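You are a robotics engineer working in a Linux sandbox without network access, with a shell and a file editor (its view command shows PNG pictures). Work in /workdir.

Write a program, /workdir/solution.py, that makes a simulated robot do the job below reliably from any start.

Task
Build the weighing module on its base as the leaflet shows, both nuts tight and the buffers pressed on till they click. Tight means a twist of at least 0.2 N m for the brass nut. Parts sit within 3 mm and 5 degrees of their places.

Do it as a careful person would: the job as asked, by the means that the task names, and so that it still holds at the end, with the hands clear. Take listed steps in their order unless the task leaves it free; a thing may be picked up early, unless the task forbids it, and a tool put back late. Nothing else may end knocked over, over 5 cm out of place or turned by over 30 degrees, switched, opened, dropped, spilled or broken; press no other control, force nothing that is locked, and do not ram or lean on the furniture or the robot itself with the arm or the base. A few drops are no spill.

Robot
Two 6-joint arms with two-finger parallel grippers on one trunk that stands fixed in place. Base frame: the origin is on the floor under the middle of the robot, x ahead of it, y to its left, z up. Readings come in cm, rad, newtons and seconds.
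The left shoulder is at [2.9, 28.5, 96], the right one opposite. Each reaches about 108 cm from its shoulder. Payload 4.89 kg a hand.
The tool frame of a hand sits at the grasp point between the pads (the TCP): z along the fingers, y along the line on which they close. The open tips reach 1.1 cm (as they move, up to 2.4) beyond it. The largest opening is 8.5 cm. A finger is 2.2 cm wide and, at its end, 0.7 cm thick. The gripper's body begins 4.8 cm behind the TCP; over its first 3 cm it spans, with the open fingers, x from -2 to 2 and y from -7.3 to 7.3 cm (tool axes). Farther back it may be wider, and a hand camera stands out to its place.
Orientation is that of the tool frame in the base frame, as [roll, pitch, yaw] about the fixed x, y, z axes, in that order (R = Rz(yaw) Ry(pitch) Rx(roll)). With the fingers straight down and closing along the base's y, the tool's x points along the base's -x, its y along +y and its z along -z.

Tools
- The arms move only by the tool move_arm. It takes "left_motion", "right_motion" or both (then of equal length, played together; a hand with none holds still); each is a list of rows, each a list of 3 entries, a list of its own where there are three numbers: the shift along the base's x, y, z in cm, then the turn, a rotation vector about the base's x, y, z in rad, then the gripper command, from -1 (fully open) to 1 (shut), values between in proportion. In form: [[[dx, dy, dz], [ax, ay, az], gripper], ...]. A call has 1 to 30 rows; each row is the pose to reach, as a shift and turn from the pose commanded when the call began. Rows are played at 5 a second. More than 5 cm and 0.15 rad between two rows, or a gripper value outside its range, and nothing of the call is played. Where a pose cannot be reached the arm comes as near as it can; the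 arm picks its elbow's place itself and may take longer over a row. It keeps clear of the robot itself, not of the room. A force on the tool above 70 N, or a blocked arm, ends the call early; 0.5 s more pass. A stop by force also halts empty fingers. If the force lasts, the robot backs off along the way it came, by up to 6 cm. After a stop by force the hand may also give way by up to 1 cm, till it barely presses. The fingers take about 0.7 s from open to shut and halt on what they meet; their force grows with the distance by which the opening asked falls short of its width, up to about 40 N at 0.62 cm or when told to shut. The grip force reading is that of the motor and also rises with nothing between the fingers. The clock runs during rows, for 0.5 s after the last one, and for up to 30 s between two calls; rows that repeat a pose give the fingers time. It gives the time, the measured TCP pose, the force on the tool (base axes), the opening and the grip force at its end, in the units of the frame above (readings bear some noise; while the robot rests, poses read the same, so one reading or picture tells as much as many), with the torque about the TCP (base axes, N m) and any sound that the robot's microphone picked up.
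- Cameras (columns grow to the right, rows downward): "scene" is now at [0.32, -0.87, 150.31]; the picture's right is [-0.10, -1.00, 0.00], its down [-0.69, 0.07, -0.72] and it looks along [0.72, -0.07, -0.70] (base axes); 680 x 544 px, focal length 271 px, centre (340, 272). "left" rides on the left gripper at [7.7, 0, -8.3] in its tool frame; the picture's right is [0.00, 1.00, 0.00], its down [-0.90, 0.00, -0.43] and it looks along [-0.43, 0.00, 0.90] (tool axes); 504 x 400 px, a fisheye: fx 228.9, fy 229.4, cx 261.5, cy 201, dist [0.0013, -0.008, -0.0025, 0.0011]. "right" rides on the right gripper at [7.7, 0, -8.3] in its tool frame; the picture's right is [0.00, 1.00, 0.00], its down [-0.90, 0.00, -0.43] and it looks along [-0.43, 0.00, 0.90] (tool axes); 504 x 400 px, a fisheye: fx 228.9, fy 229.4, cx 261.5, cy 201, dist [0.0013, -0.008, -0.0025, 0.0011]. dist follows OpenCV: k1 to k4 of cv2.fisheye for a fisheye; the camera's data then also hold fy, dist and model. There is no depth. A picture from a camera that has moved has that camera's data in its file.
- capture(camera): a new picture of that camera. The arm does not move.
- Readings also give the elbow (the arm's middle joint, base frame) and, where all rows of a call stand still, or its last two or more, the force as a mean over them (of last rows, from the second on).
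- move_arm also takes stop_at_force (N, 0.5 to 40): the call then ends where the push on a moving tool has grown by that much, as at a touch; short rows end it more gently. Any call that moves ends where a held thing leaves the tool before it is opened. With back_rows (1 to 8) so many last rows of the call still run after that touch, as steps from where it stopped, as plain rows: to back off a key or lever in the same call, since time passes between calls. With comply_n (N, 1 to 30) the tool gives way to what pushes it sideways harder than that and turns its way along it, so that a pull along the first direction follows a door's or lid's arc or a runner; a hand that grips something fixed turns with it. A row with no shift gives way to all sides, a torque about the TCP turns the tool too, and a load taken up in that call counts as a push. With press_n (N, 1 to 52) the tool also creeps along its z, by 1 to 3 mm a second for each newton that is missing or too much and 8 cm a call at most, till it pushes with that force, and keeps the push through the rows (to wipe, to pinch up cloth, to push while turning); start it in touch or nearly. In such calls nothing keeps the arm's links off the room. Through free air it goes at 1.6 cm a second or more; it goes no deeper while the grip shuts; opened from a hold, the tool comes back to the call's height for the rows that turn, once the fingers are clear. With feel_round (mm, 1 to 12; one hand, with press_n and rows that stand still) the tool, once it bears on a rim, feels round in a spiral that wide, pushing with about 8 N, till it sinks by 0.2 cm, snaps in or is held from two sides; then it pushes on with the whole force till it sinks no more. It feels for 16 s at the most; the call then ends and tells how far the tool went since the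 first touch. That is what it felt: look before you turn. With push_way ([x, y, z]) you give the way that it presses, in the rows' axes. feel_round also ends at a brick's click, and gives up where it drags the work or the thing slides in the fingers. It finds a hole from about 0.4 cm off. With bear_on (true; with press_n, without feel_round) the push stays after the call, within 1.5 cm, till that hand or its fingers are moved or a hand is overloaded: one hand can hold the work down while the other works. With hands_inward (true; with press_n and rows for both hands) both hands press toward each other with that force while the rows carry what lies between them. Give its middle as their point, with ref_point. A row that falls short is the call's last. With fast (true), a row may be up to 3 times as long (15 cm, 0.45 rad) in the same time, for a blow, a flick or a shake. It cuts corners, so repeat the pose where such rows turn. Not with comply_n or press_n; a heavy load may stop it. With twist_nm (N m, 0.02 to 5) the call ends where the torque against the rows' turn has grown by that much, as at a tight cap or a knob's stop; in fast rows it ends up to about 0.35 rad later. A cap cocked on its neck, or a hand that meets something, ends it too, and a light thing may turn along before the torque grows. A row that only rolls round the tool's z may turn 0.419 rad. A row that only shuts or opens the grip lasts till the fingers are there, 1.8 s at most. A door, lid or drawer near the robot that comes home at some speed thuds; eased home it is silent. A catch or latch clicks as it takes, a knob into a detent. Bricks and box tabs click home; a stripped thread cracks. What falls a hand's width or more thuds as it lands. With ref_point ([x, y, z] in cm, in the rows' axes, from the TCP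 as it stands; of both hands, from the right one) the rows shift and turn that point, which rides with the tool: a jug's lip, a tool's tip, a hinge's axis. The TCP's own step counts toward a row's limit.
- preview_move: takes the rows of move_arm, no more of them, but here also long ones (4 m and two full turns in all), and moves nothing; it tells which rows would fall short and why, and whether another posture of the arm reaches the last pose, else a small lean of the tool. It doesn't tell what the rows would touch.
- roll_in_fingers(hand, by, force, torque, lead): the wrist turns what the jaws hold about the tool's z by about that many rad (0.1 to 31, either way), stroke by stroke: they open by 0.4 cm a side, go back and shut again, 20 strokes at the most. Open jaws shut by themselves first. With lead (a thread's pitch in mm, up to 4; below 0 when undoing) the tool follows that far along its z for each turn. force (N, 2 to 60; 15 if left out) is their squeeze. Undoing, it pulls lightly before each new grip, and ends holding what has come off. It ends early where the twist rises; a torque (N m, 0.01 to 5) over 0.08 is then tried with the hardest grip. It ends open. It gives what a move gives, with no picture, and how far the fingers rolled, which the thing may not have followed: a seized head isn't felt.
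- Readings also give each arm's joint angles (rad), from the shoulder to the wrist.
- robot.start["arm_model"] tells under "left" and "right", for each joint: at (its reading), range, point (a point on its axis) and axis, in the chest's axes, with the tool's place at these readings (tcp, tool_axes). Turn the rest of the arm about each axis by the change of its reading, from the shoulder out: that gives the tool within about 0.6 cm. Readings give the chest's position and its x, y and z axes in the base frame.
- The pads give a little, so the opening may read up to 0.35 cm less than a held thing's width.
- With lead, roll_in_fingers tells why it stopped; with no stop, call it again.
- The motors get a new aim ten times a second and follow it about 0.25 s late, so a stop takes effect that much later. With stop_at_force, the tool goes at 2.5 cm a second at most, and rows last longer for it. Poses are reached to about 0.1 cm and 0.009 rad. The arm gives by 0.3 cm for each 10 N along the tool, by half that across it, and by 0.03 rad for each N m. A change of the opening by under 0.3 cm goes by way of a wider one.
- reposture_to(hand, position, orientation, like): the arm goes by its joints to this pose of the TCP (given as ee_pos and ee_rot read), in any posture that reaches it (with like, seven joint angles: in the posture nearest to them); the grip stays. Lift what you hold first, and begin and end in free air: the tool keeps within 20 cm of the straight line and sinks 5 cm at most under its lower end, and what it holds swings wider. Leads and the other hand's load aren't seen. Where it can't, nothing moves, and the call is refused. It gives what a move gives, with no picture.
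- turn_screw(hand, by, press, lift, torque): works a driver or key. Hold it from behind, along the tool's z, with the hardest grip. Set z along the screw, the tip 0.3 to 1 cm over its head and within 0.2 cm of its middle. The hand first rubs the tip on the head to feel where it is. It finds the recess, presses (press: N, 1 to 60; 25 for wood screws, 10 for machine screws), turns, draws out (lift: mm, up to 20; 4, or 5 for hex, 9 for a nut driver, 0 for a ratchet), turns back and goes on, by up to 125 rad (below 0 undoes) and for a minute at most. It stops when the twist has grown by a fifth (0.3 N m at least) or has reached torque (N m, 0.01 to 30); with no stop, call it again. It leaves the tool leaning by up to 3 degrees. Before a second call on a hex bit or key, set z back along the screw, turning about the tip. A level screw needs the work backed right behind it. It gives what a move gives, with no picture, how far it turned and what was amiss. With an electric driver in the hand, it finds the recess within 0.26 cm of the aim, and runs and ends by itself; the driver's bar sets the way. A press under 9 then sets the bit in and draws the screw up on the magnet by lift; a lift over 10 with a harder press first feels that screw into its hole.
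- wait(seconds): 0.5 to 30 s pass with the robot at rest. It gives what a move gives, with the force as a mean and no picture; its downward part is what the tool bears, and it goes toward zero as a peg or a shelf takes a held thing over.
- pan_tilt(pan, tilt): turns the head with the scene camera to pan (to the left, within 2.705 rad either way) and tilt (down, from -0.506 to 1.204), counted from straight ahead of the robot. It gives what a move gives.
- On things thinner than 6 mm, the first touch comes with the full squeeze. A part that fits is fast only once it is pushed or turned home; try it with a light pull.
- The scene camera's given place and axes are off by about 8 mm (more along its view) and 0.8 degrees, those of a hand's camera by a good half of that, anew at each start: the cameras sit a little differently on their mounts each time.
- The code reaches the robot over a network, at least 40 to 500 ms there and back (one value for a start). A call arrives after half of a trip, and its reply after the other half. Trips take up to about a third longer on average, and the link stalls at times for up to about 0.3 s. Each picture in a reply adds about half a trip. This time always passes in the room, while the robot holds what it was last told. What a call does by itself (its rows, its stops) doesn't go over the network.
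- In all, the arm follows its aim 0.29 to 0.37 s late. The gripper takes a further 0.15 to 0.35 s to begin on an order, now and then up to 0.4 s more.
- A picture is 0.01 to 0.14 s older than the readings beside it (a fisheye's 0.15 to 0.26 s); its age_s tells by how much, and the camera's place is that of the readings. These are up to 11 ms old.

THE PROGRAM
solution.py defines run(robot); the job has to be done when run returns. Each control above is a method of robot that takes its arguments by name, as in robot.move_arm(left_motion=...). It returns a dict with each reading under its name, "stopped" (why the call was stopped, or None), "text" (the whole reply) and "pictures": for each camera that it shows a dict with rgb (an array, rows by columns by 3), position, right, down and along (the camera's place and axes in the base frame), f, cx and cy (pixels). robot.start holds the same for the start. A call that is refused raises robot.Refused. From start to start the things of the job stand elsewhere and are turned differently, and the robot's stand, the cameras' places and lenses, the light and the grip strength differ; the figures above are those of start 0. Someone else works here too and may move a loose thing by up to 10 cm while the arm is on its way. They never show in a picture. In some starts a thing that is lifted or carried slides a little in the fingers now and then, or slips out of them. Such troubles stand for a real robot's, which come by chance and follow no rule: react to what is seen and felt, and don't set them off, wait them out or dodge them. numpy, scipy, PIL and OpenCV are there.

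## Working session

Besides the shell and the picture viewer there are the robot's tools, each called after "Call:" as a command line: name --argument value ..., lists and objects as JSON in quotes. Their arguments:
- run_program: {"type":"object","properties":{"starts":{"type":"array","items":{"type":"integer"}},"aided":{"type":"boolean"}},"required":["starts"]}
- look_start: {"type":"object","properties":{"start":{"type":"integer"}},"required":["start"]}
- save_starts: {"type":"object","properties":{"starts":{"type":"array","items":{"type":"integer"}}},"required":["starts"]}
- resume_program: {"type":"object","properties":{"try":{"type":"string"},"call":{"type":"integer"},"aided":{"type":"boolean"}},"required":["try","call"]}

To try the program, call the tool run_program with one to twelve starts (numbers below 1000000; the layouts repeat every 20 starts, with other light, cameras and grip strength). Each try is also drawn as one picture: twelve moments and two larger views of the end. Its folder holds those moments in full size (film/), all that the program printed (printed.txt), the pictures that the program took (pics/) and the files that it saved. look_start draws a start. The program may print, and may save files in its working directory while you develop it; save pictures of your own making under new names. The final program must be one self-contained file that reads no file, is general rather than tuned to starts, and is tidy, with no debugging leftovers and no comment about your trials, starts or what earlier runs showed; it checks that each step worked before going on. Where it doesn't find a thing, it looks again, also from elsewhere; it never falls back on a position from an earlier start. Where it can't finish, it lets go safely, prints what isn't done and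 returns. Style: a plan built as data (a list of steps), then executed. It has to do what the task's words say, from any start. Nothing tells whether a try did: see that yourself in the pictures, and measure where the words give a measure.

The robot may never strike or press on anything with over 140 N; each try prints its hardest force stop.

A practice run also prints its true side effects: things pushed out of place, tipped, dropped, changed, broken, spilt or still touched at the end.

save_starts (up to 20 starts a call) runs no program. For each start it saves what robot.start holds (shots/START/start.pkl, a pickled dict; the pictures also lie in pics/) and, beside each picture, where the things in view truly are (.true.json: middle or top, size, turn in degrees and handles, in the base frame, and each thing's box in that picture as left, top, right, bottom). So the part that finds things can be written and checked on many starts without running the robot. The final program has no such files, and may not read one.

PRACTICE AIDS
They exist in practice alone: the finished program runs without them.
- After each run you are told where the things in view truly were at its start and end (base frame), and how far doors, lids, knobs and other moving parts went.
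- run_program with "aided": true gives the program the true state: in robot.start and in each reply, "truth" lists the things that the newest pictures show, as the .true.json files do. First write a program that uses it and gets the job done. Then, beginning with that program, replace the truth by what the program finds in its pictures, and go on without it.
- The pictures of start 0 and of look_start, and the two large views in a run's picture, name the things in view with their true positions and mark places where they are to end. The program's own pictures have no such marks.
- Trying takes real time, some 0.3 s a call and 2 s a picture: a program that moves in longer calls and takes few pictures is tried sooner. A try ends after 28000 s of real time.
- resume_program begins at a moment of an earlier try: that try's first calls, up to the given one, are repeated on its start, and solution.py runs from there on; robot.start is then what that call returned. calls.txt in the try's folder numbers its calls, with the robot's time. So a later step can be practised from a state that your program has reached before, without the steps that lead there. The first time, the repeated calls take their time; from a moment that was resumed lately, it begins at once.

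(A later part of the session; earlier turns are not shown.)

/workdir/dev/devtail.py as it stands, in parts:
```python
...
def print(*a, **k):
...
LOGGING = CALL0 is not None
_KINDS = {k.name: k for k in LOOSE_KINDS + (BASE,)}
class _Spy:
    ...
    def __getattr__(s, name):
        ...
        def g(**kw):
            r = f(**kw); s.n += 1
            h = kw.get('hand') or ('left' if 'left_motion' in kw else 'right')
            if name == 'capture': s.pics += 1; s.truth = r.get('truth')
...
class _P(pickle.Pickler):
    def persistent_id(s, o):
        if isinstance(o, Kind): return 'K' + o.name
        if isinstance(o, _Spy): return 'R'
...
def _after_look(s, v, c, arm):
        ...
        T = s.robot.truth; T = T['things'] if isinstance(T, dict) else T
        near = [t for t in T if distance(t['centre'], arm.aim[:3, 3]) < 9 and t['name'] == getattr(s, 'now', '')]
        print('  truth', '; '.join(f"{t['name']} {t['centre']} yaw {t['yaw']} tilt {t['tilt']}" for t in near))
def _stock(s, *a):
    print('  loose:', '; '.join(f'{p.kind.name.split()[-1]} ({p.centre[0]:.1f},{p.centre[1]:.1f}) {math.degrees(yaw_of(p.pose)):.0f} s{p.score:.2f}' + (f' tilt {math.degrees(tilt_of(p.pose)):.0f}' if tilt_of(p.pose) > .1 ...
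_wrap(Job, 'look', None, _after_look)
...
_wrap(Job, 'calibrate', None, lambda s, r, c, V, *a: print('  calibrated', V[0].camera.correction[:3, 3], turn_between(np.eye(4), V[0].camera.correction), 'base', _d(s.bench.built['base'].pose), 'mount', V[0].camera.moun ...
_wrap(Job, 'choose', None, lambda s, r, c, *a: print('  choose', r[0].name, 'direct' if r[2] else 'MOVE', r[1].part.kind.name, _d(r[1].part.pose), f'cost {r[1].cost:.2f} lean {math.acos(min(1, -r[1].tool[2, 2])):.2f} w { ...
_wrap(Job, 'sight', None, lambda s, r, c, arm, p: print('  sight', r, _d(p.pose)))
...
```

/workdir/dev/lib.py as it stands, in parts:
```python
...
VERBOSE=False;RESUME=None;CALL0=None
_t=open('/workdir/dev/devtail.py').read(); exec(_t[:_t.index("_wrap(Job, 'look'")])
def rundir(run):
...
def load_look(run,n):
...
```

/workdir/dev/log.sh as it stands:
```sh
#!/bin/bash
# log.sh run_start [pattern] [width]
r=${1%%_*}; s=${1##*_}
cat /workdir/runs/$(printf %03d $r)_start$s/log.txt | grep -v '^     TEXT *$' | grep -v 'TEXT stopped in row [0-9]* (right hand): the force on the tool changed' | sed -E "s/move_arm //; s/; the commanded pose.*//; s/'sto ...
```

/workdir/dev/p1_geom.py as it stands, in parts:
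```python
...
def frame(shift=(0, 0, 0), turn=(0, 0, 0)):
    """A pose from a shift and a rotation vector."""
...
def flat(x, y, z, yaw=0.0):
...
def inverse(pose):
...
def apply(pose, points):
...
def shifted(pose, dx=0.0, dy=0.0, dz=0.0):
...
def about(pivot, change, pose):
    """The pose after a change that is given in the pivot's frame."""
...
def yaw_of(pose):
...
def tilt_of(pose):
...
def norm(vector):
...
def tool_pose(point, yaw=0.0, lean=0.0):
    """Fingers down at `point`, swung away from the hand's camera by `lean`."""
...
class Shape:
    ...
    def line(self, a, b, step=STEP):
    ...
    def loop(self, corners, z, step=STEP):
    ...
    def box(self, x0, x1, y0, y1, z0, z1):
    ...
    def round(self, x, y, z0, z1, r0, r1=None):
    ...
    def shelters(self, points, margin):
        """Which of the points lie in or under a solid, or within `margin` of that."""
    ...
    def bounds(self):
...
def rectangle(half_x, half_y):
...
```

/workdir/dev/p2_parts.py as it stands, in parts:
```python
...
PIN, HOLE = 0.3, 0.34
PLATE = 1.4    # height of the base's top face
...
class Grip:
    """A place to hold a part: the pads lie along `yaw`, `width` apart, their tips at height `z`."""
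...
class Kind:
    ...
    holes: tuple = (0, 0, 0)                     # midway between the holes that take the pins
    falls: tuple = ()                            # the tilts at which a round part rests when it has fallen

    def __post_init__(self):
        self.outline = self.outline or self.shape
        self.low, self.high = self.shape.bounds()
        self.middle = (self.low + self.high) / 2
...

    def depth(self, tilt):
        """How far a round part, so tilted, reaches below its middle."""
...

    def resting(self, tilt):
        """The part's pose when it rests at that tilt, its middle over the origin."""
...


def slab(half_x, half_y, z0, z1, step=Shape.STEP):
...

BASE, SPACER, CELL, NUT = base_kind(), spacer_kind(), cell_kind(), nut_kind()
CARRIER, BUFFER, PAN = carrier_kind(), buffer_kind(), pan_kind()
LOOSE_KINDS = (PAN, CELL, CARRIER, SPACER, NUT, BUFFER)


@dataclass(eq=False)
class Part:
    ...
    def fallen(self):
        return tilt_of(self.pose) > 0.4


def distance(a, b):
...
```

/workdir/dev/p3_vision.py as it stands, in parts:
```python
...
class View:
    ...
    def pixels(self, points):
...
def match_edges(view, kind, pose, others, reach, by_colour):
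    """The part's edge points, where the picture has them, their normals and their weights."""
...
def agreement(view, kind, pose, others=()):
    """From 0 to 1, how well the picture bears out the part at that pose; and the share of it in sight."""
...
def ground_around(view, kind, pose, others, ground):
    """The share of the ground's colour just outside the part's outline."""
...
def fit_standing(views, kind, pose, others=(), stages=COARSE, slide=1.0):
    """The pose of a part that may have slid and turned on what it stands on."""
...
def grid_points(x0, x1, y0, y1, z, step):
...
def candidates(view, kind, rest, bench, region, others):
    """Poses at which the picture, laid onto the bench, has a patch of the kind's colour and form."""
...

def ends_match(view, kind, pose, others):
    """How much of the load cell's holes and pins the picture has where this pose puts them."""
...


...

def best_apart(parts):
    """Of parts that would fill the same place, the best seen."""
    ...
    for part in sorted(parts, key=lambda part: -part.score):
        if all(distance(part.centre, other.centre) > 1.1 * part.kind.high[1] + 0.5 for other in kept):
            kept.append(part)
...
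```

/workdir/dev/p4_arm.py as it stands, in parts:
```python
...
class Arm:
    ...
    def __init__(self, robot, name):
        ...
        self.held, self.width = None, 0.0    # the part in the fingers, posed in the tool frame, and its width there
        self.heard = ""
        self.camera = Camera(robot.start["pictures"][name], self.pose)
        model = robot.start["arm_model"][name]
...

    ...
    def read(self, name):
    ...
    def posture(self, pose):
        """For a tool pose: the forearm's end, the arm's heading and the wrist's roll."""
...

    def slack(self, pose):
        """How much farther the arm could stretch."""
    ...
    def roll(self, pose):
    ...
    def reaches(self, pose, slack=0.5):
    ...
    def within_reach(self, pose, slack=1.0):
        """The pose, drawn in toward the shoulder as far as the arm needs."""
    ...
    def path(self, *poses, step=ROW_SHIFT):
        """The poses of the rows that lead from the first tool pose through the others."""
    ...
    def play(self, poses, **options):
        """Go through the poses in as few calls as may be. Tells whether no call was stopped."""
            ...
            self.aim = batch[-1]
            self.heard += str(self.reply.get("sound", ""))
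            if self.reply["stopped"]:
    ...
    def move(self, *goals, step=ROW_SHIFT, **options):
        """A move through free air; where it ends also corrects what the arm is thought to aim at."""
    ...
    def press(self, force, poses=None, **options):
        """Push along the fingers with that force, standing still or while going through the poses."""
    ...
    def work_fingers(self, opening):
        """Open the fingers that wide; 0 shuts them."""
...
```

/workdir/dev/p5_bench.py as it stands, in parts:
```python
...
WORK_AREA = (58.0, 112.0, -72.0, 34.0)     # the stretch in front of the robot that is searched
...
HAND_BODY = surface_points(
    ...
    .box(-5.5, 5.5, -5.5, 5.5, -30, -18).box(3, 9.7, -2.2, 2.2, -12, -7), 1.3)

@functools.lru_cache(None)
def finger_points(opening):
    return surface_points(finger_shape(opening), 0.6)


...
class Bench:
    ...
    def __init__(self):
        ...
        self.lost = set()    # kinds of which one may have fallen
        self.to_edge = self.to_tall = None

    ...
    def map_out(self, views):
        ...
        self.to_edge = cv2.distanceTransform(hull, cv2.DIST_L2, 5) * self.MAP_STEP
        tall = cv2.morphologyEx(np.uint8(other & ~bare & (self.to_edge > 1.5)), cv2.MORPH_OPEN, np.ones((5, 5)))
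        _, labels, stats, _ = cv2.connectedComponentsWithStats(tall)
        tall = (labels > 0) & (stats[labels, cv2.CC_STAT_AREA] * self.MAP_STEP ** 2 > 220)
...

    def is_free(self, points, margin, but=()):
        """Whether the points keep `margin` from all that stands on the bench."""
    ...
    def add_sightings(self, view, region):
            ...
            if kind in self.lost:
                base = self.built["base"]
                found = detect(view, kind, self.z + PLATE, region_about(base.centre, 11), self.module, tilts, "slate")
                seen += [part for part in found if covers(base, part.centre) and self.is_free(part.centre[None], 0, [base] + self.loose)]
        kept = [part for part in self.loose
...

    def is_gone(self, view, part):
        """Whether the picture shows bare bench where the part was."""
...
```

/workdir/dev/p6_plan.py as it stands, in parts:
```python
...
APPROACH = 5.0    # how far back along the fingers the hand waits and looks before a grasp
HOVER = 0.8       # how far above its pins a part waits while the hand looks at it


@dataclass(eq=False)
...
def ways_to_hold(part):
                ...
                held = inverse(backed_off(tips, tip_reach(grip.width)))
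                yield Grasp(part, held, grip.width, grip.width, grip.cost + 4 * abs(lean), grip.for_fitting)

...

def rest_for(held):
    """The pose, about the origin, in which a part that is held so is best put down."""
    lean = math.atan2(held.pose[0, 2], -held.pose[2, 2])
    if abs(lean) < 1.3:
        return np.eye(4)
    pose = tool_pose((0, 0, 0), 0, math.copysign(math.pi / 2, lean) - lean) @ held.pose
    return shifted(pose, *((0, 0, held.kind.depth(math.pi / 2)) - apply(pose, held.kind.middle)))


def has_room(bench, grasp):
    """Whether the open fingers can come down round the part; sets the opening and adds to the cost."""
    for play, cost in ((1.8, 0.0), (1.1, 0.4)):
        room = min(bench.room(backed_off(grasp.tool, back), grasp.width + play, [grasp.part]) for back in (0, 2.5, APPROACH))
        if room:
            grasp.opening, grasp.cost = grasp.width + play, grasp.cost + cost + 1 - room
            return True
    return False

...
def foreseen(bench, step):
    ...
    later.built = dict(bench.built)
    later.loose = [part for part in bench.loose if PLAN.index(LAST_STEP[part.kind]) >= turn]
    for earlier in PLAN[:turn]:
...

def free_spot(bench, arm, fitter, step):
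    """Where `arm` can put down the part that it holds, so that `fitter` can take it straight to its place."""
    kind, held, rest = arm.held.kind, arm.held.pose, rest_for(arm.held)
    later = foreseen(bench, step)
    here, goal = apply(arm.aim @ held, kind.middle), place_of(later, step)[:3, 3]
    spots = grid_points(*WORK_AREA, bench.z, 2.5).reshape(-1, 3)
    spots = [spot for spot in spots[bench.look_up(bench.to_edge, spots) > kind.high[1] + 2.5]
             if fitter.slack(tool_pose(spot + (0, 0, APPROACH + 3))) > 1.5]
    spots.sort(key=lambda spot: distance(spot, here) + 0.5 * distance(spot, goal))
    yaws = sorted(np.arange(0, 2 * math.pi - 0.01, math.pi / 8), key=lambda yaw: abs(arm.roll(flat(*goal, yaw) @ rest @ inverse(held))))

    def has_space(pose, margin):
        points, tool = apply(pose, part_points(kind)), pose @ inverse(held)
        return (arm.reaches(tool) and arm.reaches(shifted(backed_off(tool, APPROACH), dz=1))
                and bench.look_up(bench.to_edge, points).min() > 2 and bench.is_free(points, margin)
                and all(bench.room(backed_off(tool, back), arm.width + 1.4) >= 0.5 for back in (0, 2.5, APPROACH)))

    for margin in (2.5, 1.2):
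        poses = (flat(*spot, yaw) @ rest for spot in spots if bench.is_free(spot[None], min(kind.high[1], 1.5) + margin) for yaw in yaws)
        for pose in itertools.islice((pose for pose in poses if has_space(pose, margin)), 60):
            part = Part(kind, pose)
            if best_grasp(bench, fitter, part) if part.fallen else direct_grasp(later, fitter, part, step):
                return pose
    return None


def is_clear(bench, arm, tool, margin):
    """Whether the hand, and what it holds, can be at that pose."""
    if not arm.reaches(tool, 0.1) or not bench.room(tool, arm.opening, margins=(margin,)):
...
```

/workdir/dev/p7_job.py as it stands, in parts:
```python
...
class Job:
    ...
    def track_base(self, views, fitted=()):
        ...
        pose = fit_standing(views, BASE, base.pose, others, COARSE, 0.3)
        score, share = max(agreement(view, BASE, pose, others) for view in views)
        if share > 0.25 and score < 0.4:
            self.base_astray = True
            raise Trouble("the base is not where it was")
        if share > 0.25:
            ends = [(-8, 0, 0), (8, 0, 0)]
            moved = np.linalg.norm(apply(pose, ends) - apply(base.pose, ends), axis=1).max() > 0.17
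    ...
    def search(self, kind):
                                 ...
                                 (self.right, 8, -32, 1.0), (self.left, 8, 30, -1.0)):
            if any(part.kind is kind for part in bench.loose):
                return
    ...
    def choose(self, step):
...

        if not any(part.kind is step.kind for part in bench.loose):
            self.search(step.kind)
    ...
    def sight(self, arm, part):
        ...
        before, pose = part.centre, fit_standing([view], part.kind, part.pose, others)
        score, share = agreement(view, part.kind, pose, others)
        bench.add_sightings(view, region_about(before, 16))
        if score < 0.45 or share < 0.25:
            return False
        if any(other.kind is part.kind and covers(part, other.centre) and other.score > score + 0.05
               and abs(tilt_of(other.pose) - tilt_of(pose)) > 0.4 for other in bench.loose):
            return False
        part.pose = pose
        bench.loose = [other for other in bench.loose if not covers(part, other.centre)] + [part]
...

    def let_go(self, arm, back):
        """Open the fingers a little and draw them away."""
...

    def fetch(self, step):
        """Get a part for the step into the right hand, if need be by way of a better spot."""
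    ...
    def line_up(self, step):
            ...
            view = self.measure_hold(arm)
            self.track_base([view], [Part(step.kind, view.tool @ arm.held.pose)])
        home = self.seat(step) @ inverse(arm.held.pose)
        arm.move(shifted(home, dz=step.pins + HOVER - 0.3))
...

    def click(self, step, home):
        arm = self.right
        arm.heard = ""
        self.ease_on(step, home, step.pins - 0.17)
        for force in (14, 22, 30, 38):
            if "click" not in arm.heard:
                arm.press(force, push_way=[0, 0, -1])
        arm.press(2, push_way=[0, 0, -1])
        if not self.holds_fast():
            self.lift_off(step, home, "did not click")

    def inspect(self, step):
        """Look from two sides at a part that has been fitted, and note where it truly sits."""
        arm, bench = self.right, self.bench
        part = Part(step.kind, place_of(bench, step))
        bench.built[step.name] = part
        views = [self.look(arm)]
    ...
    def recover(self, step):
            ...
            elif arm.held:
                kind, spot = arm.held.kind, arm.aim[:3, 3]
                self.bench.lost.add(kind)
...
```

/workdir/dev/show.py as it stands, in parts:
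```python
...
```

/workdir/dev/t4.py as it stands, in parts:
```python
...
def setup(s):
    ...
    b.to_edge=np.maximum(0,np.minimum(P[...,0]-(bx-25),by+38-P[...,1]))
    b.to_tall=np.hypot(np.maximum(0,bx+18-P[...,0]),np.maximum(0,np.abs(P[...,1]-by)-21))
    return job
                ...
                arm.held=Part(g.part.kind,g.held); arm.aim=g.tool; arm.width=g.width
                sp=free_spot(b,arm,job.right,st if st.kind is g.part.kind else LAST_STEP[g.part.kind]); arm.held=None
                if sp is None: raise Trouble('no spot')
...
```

View /workdir/v/z.png

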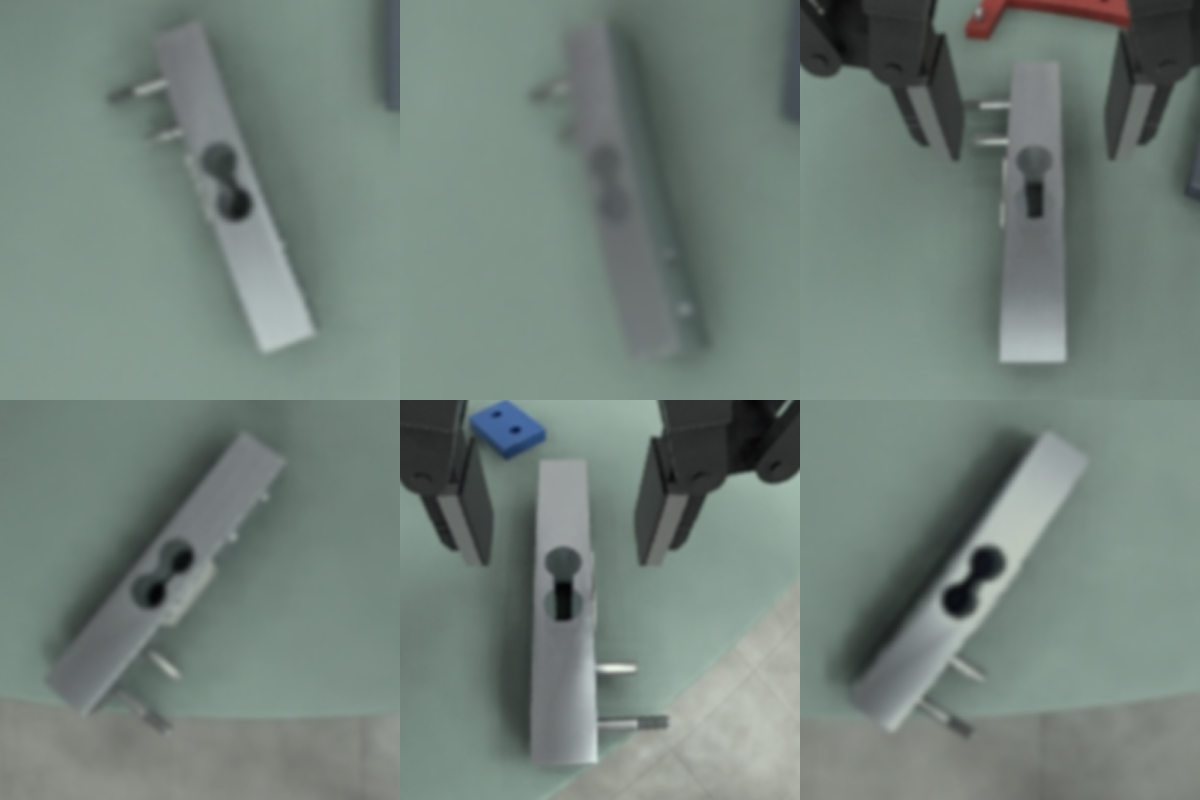

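```bash
cd /workdir/dev
python - <<'E'
s=open('p2_parts.py').read()
s=s.replace('''    falls: tuple = ()                            # the tilts at which a round part rests when it has fallen
''','''    falls: tuple = ()                            # the tilts at which a round part rests when it has fallen
    upright: "Kind" = None                       # for a slab that lies on its side, what it is when it stands
    foot_side: int = 0                           # and toward which side in y its foot then faces
''')
s=s.replace('''        self.outline = self.outline or self.shape
''','''        self.outline, self.upright = self.outline or self.shape, self.upright or self
''')
s=s.replace('''BASE, SPACER, CELL, NUT =''','''def spacer_on_side():
    return Kind(SPACER.name, SPACER.colour, slab(2.2, 0.5, 0, 3.0), math.pi, [Grip(0, 0, 1.8, 0, 1.0)], upright=SPACER, foot_side=1)


def cell_on_side(side):
    shape = Shape().loop(rectangle(6.7, 1.1), 3.0).box(-6.7, 6.7, -1.1, 1.1, 0, 3.0)
    for x, end in ((3.0, 2.6), (5.2, 4.0)):
        shape.box(x - 0.27, x + 0.27, *sorted((-1.1 * side, -end * side)), 1.45, 1.55)
        for flank in (x - PIN, x + PIN):
            shape.line((flank, -1.2 * side, 1.5), (flank, -end * side, 1.5), 0.1)
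    face = Shape().loop(rectangle(6.7, 1.1), 3.0).box(-6.7, 6.7, -1.1, 1.1, 2.99, 3.0)
    grips = [Grip(0, -0.07 * side, 1.8, 0, 2.35), Grip(-2.9, 0, 1.8, 0, 2.2, 1.0)]
    return Kind(CELL.name, CELL.colour, shape, 2 * math.pi, grips, face, upright=CELL, foot_side=side)


BASE, SPACER, CELL, NUT =''')
s=s.replace('''LOOSE_KINDS = (PAN, CELL, CARRIER, SPACER, NUT, BUFFER)
''','''LOOSE_KINDS = (PAN, CELL, CARRIER, SPACER, NUT, BUFFER)
ON_SIDE = (spacer_on_side(), cell_on_side(1), cell_on_side(-1))
''')
s=s.replace('''        return tilt_of(self.pose) > 0.4''','''        return tilt_of(self.pose) > 0.4 and self.kind.period == 0''')
open('p2_parts.py','w').write(s)

s=open('p3_vision.py').read()
a=s.index("def ends_match("); b=s.index("def best_apart")
s=s[:a]+'''def marks_match(view, kind, pose, others):
    """How much of the part's holes and pins the picture has where this pose puts them."""
    points, found, _, weight = match_edges(view, kind, pose, others, 2, False)
    marks = np.linalg.norm(points[:, None] - kind.outline.points, axis=2).min(1, initial=9) > 0.35
    off = np.linalg.norm(found - view.pixels(apply(pose, points)), axis=1)
    return (weight * np.exp(-0.5 * off ** 2))[marks].sum() / max(marks.sum(), 1)


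def rate(view, kind, pose, others):
    """How sure a sighting is, and the share of the part that is in sight. Only its marks tell the load cell's ends apart."""
    score, share = agreement(view, kind, pose, others)
    if kind.upright is CELL:
        score = 0.75 * score + 0.45 * marks_match(view, kind, pose, others)
    return score - 0.05 * (tilt_of(pose) > 0.4), share


def detect(view, kind, level, region, others=(), tilts=(0,), ground="bench"):
    """The parts of a kind that the picture shows resting at one of the tilts, in a region (x0, x1, y0, y1)."""
    parts = []
    for tilt in tilts:
        turns = (0, math.pi) if kind.upright is CELL or 0 < tilt < 3 else (0, math.pi / 2) if kind is PAN else (0,)
        for pose, turn in itertools.product(candidates(view, kind, kind.resting(tilt), level, region, others), turns):
            pose = about(frame(apply(pose, np.mean(kind.outline.bounds(), 0))), flat(0, 0, 0, turn), pose)
            pose = fit_standing([view], kind, pose, others)
            score, share = rate(view, kind, pose, others)
            if score > (0.45 if kind.period else 0.55) and share > 0.6 and ground_around(view, kind, pose, others, ground) > 0.5:
                parts.append(Part(kind, pose, score))
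    return parts


'''+s[b:]
s=s.replace("distance(part.centre, other.centre) > 1.1 * part.kind.high[1] + 0.5 for","distance(part.centre, other.centre) > 1.1 * part.kind.upright.high[1] + 0.5 + 2 * (part.kind.upright is CELL) for")
open('p3_vision.py','w').write(s)

s=open('p4_arm.py').read()
s=s.replace('''        self.heard = ""
''','''        self.sounds = ""
''').replace('''self.heard += str(self.reply.get("sound", ""))''','''self.sounds += f" {self.reply.get('heard', '')}"''')
s=s.replace('''    def slack(self, pose):''','''    def wrist_joints(self, pose):
        """The middles of the wrist's housings."""
        forearm, heading, _ = self.posture(pose)
        end = self.shoulder + forearm
        return np.array([end, end + self.side_step * np.array([-math.sin(heading), math.cos(heading), 0]),
                         pose[:3, 3] - self.hand_length * pose[:3, 2]])

    def slack(self, pose):''')
open('p4_arm.py','w').write(s)

s=open('p5_bench.py').read()
s=s.replace("self.to_edge = self.to_tall = None","self.to_edge = self.to_tall = self.to_clutter = None")
s=s.replace('''        tall = cv2.morphologyEx(np.uint8(other & ~bare & (self.to_edge > 1.5)), cv2.MORPH_OPEN, np.ones((5, 5)))
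''','''        strange = np.uint8(other & ~bare & (self.to_edge > 1.5))
        clutter = cv2.morphologyEx(strange, cv2.MORPH_OPEN, np.ones((2, 2)))
        clutter.flat[~self.is_apart(points.reshape(-1, 3), 1.5)] = 0
        self.to_clutter = cv2.distanceTransform(1 - clutter, cv2.DIST_L2, 5) * self.MAP_STEP
        tall = cv2.morphologyEx(strange, cv2.MORPH_OPEN, np.ones((5, 5)))
''')
a=s.index("    def is_free("); b=s.index("    def is_gone")
s=s[:a]+'''    def is_apart(self, points, margin, but=()):
        """Which of the points keep `margin` from the module and the loose parts."""
        apart = np.ones(len(points), bool)
        for part in self.module + self.loose:
            size, centre = norm(part.kind.high - part.kind.middle) + margin, part.centre
            near = (np.abs(points[:, :2] - centre[:2]) < size).all(1) & (points[:, 2] < centre[2] + size)
            if part not in but and near.any():
                apart[near] &= ~part.kind.shape.shelters(apply(inverse(part.pose), points[near]), margin)
        return apart

    def is_free(self, points, margin, but=()):
        """Whether the points keep `margin` from all that stands on the bench."""
        if self.to_tall is not None:
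            leaning_back = 0.2 * (points[:, 2] - self.z)
            if (self.look_up(self.to_tall, points - leaning_back[:, None] * (1, 0, 0)) < margin + 0.5).any():
                return False
        return self.is_apart(points, margin, but).all()

    def room(self, arm, tool, opening, but=(), margins=(1.0, 0.5, 0.2)):
        """The first of the margins that the fingers keep from everything; 0 if they keep none, or hand or wrist would touch."""
        fingers, body, wrist = apply(tool, finger_points(round(opening, 1))), apply(tool, HAND_BODY), arm.wrist_joints(tool)
        if fingers[:, 2].min() < self.z + 0.02 or body[:, 2].min() < self.z + 0.8 or wrist[:, 2].min() < self.z + WRIST_SIZE + 4:
            return 0.0
        if not self.is_free(body, 0.6) or not self.is_free(wrist, WRIST_SIZE):
            return 0.0
        return next((margin for margin in margins if self.is_free(fingers, margin, but)), 0.0)

    def add_sightings(self, view, region):
        """Bring the list of loose parts up to date with a picture of that region."""
        seen, base = [], self.built["base"]
        for kind in LOOSE_KINDS:
            found = detect(view, kind, self.z, region, self.module, (0,) + (kind.falls if kind in self.lost else ()))
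            if kind in self.lost:
                lying = [each for each in ON_SIDE if each.upright is kind]
                found += [part for each in lying for part in detect(view, each, self.z, region, self.module)]
                found += [part for each in [kind] + lying
                          for part in detect(view, each, self.z + PLATE, region_about(base.centre, 11), self.module, (0,) + kind.falls, "slate")]
            seen += best_apart([part for part in found if self.could_be(part) and not any(covers(other, part.centre) for other in seen)])
        kept = [part for part in self.loose
                if not any(covers(new, part.centre) or covers(part, new.centre) for new in seen) and not self.is_gone(view, part)]
        self.loose = kept + seen

    def could_be(self, part):
        """Whether there is a place for a loose part so: on the bench beside the base, or on the base beside what is built."""
        base, lowest = self.built["base"], apply(part.pose, part_points(part.kind))[:, 2].min()
        on_plate = part.centre[2] - part.kind.depth(tilt_of(part.pose)) if part.fallen else lowest
        return covers(base, part.centre) == (on_plate > self.z + 0.7) and self.is_apart(part.centre[None], 0, [base] + self.loose)[0]

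'''+s[b:]
s=s.replace('''        base, lowest = self.built["base"], apply(part.pose, part_points(part.kind))[:, 2].min()
        on_plate = part.centre[2] - part.kind.depth(tilt_of(part.pose)) if part.fallen else lowest
        return covers(base, part.centre) == (on_plate > self.z + 0.7) and''','''        base = self.built["base"]
        foot = part.centre[2] - part.kind.depth(tilt_of(part.pose)) if part.fallen else part.pose[2, 3]
        return covers(base, part.centre) == (foot > self.z + 0.7) and''')
s=s.replace('''

@functools.lru_cache(None)
def finger_points''','''WRIST_SIZE = 6.5


@functools.lru_cache(None)
def finger_points''')
open('p5_bench.py','w').write(s)

s=open('p6_plan.py').read()
s=s.replace("bench.room(","bench.room(arm, ")
a=s.index("def rest_for("); b=s.index("def has_room")
s=s[:a]+'''def rest_for(held):
    """About the origin: the pose in which a part that is held so is let go, and the part as it then comes to rest.

    A slab on its side is let go on its edge, rolled so far that it tips onto its foot.
    """
    kind, lean = held.kind, math.atan2(held.pose[0, 2], -held.pose[2, 2])
    if kind.foot_side:
        edge = (0, kind.foot_side * kind.upright.shape.boxes[0][1][2] / 2, 0)
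        return frame(turn=(-kind.foot_side * ROLL_OVER, 0, 0)) @ inverse(frame(edge)), Part(kind.upright, flat(0, 1.5 * kind.foot_side, 0))
    pose = np.eye(4)
    if abs(lean) > 1.3 and kind.period == 0:
        pose = tool_pose((0, 0, 0), 0, math.copysign(math.pi / 2, lean) - lean) @ held.pose
        pose = shifted(pose, *((0, 0, kind.depth(math.pi / 2)) - apply(pose, kind.middle)))
    return pose, Part(kind, pose)


'''+s[b:]
s=s.replace('''HOVER = 0.8 ''','''ROLL_OVER = 0.86
HOVER = 0.8 ''')
s=s.replace('''ROLL_OVER = 0.86
HOVER = 0.8       # how far above its pins a part waits while the hand looks at it
''','''HOVER = 0.8       # how far above its pins a part waits while the hand looks at it
ROLL_OVER = 0.86  # well past the angle at which a slab on its side tips over
''')
s=s.replace("grip.cost + 4 * abs(lean), grip.for_fitting)","grip.cost + 4 * abs(lean), grip.for_fitting and not part.kind.foot_side)")
a=s.index("def free_spot("); b=s.index("def is_clear")
s=s[:a]+'''def free_spot(bench, arm, fitter, step):
    """Where `arm` can let go of the part that it holds, so that `fitter` can take it on; and the part as it will rest there."""
    kind, held, later = arm.held.kind, arm.held.pose, foreseen(bench, step)
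    release, rest = rest_for(arm.held)
    here, goal = apply(arm.aim @ held, kind.middle), place_of(later, step)[:3, 3]
    spots = grid_points(*WORK_AREA, bench.z, 2.5).reshape(-1, 3)
    spots = [spot for spot in spots[bench.look_up(bench.to_edge, spots) > rest.kind.high[1] + 4]
             if fitter.slack(tool_pose(spot + (0, 0, APPROACH + 3))) > 1.5]
    spots.sort(key=lambda spot: distance(spot, here) + 0.5 * distance(spot, goal) - 2 * min(bench.look_up(bench.to_edge, spot)[0], 12))
    yaws = sorted(np.arange(0, 2 * math.pi - 0.01, math.pi / 8), key=lambda yaw: abs(arm.roll(flat(*goal, yaw) @ release @ inverse(held))))
    opening, least = (arm.width + 0.6, 0.2) if kind.foot_side else (arm.width + 1.4, 0.5)

    def has_space(place, margin):
        points, tool = apply(place @ rest.pose, part_points(rest.kind)), place @ release @ inverse(held)
        return (arm.reaches(tool) and arm.reaches(shifted(backed_off(tool, APPROACH), dz=1))
                and bench.look_up(bench.to_edge, points).min() > 2.5 and bench.look_up(bench.to_clutter, points).min() > 3.5
                and bench.is_free(points, margin) and all(bench.room(arm, backed_off(tool, back), opening) >= least for back in (0, 2.5, APPROACH)))

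    for margin in (2.5, 1.2):
        places = (flat(*spot, yaw) for spot in spots if bench.is_free(spot[None], min(kind.high[1], 1.5) + margin) for yaw in yaws)
        for place in itertools.islice((place for place in places if has_space(place, margin)), 60):
            part = Part(rest.kind, place @ rest.pose)
            if best_grasp(bench, fitter, part) if part.fallen else direct_grasp(later, fitter, part, step):
                return place @ release, part
    raise Trouble(f"no free spot for the {kind.name}")


'''+s[b:]
s=s.replace("LAST_STEP[part.kind]","LAST_STEP[part.kind.upright]")
open('p6_plan.py','w').write(s)

s=open('p7_job.py').read()
s=s.replace("LAST_STEP[part.kind]","LAST_STEP[part.kind.upright]").replace("part.kind is step.kind","part.kind.upright is step.kind").replace("any(part.kind is kind for","any(part.kind.upright is kind for")
s=s.replace('''        score, share = agreement(view, part.kind, pose, others)
        bench.add_sightings(view, region_about(before, 16))
        if score < 0.45 or share < 0.25:
            return False
        if any(other.kind is part.kind and covers(part, other.centre) and other.score > score + 0.05
               and abs(tilt_of(other.pose) - tilt_of(pose)) > 0.4 for other in bench.loose):
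            return False
''','''        score, share = rate(view, part.kind, pose, others)
        if score < 0.65:
            bench.lost.add(part.kind.upright)
        bench.add_sightings(view, region_about(before, 16))
        rivals = [other.score for other in bench.loose if other.kind.upright is part.kind.upright and covers(part, other.centre)]
        if score < max([0.45] + [rival - 0.05 for rival in rivals]) or share < 0.25:
            return False
''')
a=s.index("    def let_go("); b=s.index("    def fetch(")
s=s[:a]+'''    def let_go(self, arm, back, play=1.2):
        """Open the fingers a little and draw them away."""
        arm.work_fingers(arm.width + play)
        arm.held = None
        arm.move(backed_off(arm.aim, 1.5), step=0.4)
        arm.move(arm.within_reach(backed_off(arm.aim, back - 1.5), 0.2), step=1.5)

    def put_down(self, arm, step):
        """Set the held part on a free spot from which the right hand can fit it."""
        kind = arm.held.kind
        pose, part = free_spot(self.bench, arm, self.right, step if step.kind is kind.upright else LAST_STEP[kind.upright])
        self.travel(arm, arm.within_reach(shifted(pose, dz=2.5) @ inverse(arm.held.pose), 0.2))
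        with contextlib.suppress(Trouble):
            self.measure_hold(arm)
        tool = pose @ inverse(arm.held.pose)
        arm.move(arm.within_reach(shifted(tool, dz=2.0), 0.2))
        near = shifted(tool, dz=0.5)
        arm.play(arm.path(arm.aim, near, step=0.4) + arm.path(near, shifted(tool, dz=-0.2), step=0.1), stop_at_force=4)
        if not arm.gripping:
            raise Trouble(f"the {kind.name} slipped out of the fingers")
        self.let_go(arm, APPROACH, 0.6 if kind.foot_side else 1.2)
        self.bench.loose.append(part)

'''+s[b:]
a=s.index("    def click("); b=s.index("    def inspect(")
s=s[:a]+'''    def click(self, step, home):
        """Press a buffer onto its pin till it is heard to snap home."""
        arm = self.right
        arm.sounds = ""
        self.lower(step, home, 6)
        for force, feeling in ((10, {"feel_round": 3}), (14, {}), (10, {"feel_round": 4}), (20, {})):
            if not self.snapped() and (feeling or self.gap(home) < step.pins - 0.2):
                arm.press(force, push_way=[0, 0, -1], **feeling)
        if not self.snapped():
            self.lift_off(step, home, "did not click")

    def snapped(self):
        sounds = self.right.sounds
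        return max(sounds.rfind("snap"), sounds.rfind("click")) > sounds.rfind("pop")

'''+s[b:]
s=s.replace('''            self.track_base([view], [Part(step.kind, view.tool @ arm.held.pose)])
''','''            if step.kind is not PAN:
                self.track_base([view], [Part(step.kind, view.tool @ arm.held.pose)])
''')
s=s.replace('''        score, share = max(agreement(view, BASE, pose, others) for view in views)
        if share > 0.25 and score < 0.4:
            self.base_astray = True
            raise Trouble("the base is not where it was")
        if share > 0.25:
''','''        score, share = max(agreement(view, BASE, pose, others) for view in views)
        if share > 0.4 and score < 0.35:
            self.base_astray = True
            raise Trouble("the base is not where it was")
        if share > 0.4 and score > 0.6:
''')
s=s.replace("kind, spot = arm.held.kind, arm.aim[:3, 3]","kind, spot = arm.held.kind.upright, arm.aim[:3, 3]")
open('p7_job.py','w').write(s)
s=open('devtail.py').read()
s=s.replace("_KINDS = {k.name: k for k in LOOSE_KINDS + (BASE,)}","_kn = lambda k: k.name + (str(k.foot_side) if k.foot_side else '')\n_KINDS = {_kn(k): k for k in LOOSE_KINDS + (BASE,) + ON_SIDE}").replace("return 'K' + o.name","return 'K' + _kn(o)").replace("{p.kind.name.split()[-1]}","{_kn(p.kind).split()[-1]}").replace("r[1].part.kind.name, _d","_kn(r[1].part.kind), _d")
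s=s.replace("            r = f(**kw); s.n += 1\n","            if s.n > 560: raise RuntimeError('call budget')\n            r = f(**kw); s.n += 1\n")
s=s.replace("near = [t for t in T if distance(t['centre'], arm.aim[:3, 3]) < 9 and t['name'] == getattr(s, 'now', '')]","near = [t for t in T if (distance(t['centre'], arm.aim[:3, 3]) < 9 or t['tilt'] > 3) and t['name'] == getattr(s, 'now', '')]")
open('devtail.py','w').write(s)
s=open('t4.py').read()
s=s.replace("b.to_tall=np","b.to_clutter=np.maximum(0,P[...,1]+65+(by+11)*0); b.to_tall=np").replace("sp=free_spot(","sp,_p=free_spot(")
open('t4.py','w').write(s)
E
cat > t7.py <<'E'
exec(open('/workdir/dev/lib.py').read())
for run,ns in (('16_7',(65,68,75,78,83,90)),('16_12',(65,68,75,78,81,83,86,93)),('16_3',(64,67))):
    for n in ns:
        v,job,arm,why=load_look(run,n); b=job.bench; t0=time.time()
        c=(74.5,6.7) if run=='16_7' else (72,15) if run=='16_12' else (69.7,11.7)
        F=[p for k in (CELL,)+ON_SIDE[1:] for p in detect(v,k,b.z,region_about(c,12),b.module)]
        print(run,n,' | '.join(f'{p.kind.foot_side} {p.centre[:2].round(1)} {math.degrees(yaw_of(p.pose)):.0f} s{p.score:.2f}' for p in sorted(F,key=lambda p:-p.score)[:4]),'%.1fs'%(time.time()-t0))
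E
python t7.py; python t4.py 3 12 17
```

```text
16_7 65 0 [74.4  6.8] 94 s0.91 | 0 [74.4  6.8] -86 s0.88 0.8s
16_7 68  0.5s
16_7 75 -1 [74.7  7. ] 22 s0.94 | 1 [74.7  6.9] -158 s0.56 | -1 [75.7  4.3] -158 s0.55 | 1 [75.7  4.3] 22 s0.55 0.7s
16_7 78 -1 [74.8  7. ] 22 s0.99 | 1 [74.8  6.9] -158 s0.58 | -1 [75.9  4.3] -158 s0.58 | 1 [75.9  4.3] 22 s0.58 0.4s
16_7 83 -1 [74.7  6.9] 22 s0.91 | -1 [75.8  4.2] -158 s0.54 | 1 [74.6  6.9] -158 s0.54 | 1 [75.7  4.2] 22 s0.51 0.5s
16_7 90 -1 [74.7  7. ] 22 s0.80 | 1 [75.8  4.3] 22 s0.53 | 1 [74.7  7. ] -158 s0.51 | -1 [75.8  4.3] -158 s0.51 0.5s
16_12 65 0 [74.4 18.1] 142 s1.09 | 0 [74.4 18.1] -38 s0.91 1.0s
16_12 68 0 [74.  18.5] 142 s0.61 | 0 [74.1 18.4] -38 s0.58 0.8s
16_12 75 -1 [71.5 14.9] 143 s0.83 | 1 [73.3 17.2] 143 s0.56 | -1 [73.3 17.2] -37 s0.53 | 1 [71.5 14.9] -37 s0.53 1.2s
16_12 78 -1 [71.5 14.9] 143 s0.84 | -1 [73.3 17.2] -37 s0.58 | 1 [71.6 14.9] -37 s0.55 | 1 [73.3 17.2] 143 s0.55 1.0s
16_12 81 -1 [71.5 14.8] 143 s0.86 | 1 [73.2 17.2] 143 s0.54 | -1 [73.2 17.2] -37 s0.51 | 1 [71.4 14.8] -37 s0.51 1.3s
16_12 83 -1 [71.5 14.9] 143 s0.92 | 1 [73.2 17.2] 143 s0.60 | -1 [73.2 17.2] -37 s0.59 | 1 [71.5 14.9] -37 s0.57 1.2s
16_12 86 -1 [71.5 14.9] 144 s0.81 | 1 [73.3 17.2] 144 s0.61 | -1 [73.3 17.2] -36 s0.55 | 1 [71.5 14.9] -36 s0.55 1.1s
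16_12 93 -1 [71.6 14.9] 143 s0.83 | -1 [73.3 17.2] -37 s0.58 | 1 [71.6 14.9] -37 s0.56 | 1 [73.3 17.2] 143 s0.55 1.0s
16_3 64 0 [69.6 11.7] 120 s1.01 | 0 [69.6 11.7] -60 s0.98 | 1 [71.2 12.6] 120 s0.46 0.6s
16_3 67 0 [70.5 10.4] 121 s0.59 | 0 [70.5 10.4] -59 s0.57 0.6sTraceback (most recent call last):
  File "/workdir/dev/t4.py", line 21, in <module>
    arm,g,direct=job.choose(st); b.loose.remove(g.part)
                 ~~~~~~~~~~^^^^
  File "/workdir/dev/p7_job.py", line 177, in choose
    and not any(best_grasp(foreseen(bench, LAST_STEP[part.kind.upright]), arm, part) for arm in arms)]
            ~~~^^^^^^^^^^^^^^^^^^^^^^^^^^^^^^^^^^^^^^^^^^^^^^^^^^^^^^^^^^^^^^^^^^^^^^^^^^^^^^^^^^^^^^
  File "/workdir/dev/p7_job.py", line 177, in <genexpr>
    and not any(best_grasp(foreseen(bench, LAST_STEP[part.kind.upright]), arm, part) for arm in arms)]
                ~~~~~~~~~~^^^^^^^^^^^^^^^^^^^^^^^^^^^^^^^^^^^^^^^^^^^^^^^^^^^^^^^^^^
  File "/workdir/dev/p6_plan.py", line 126, in best_grasp
    if has_room(bench, grasp) and (not best or grasp.cost < best.cost) and suits(grasp):
       ~~~~~~~~^^^^^^^^^^^^^^
  File "/workdir/dev/p6_plan.py", line 109, in has_room
    room = min(bench.room(arm, backed_off(grasp.tool, back), grasp.width + play, [grasp.part]) for back in (0, 2.5, APPROACH))
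  File "/workdir/dev/p6_plan.py", line 109, in <genexpr>
    room = min(bench.room(arm, backed_off(grasp.tool, back), grasp.width + play, [grasp.part]) for back in (0, 2.5, APPROACH))
                          ^^^
NameError: name 'arm' is not defined. Did you mean: 'Arm'?
```

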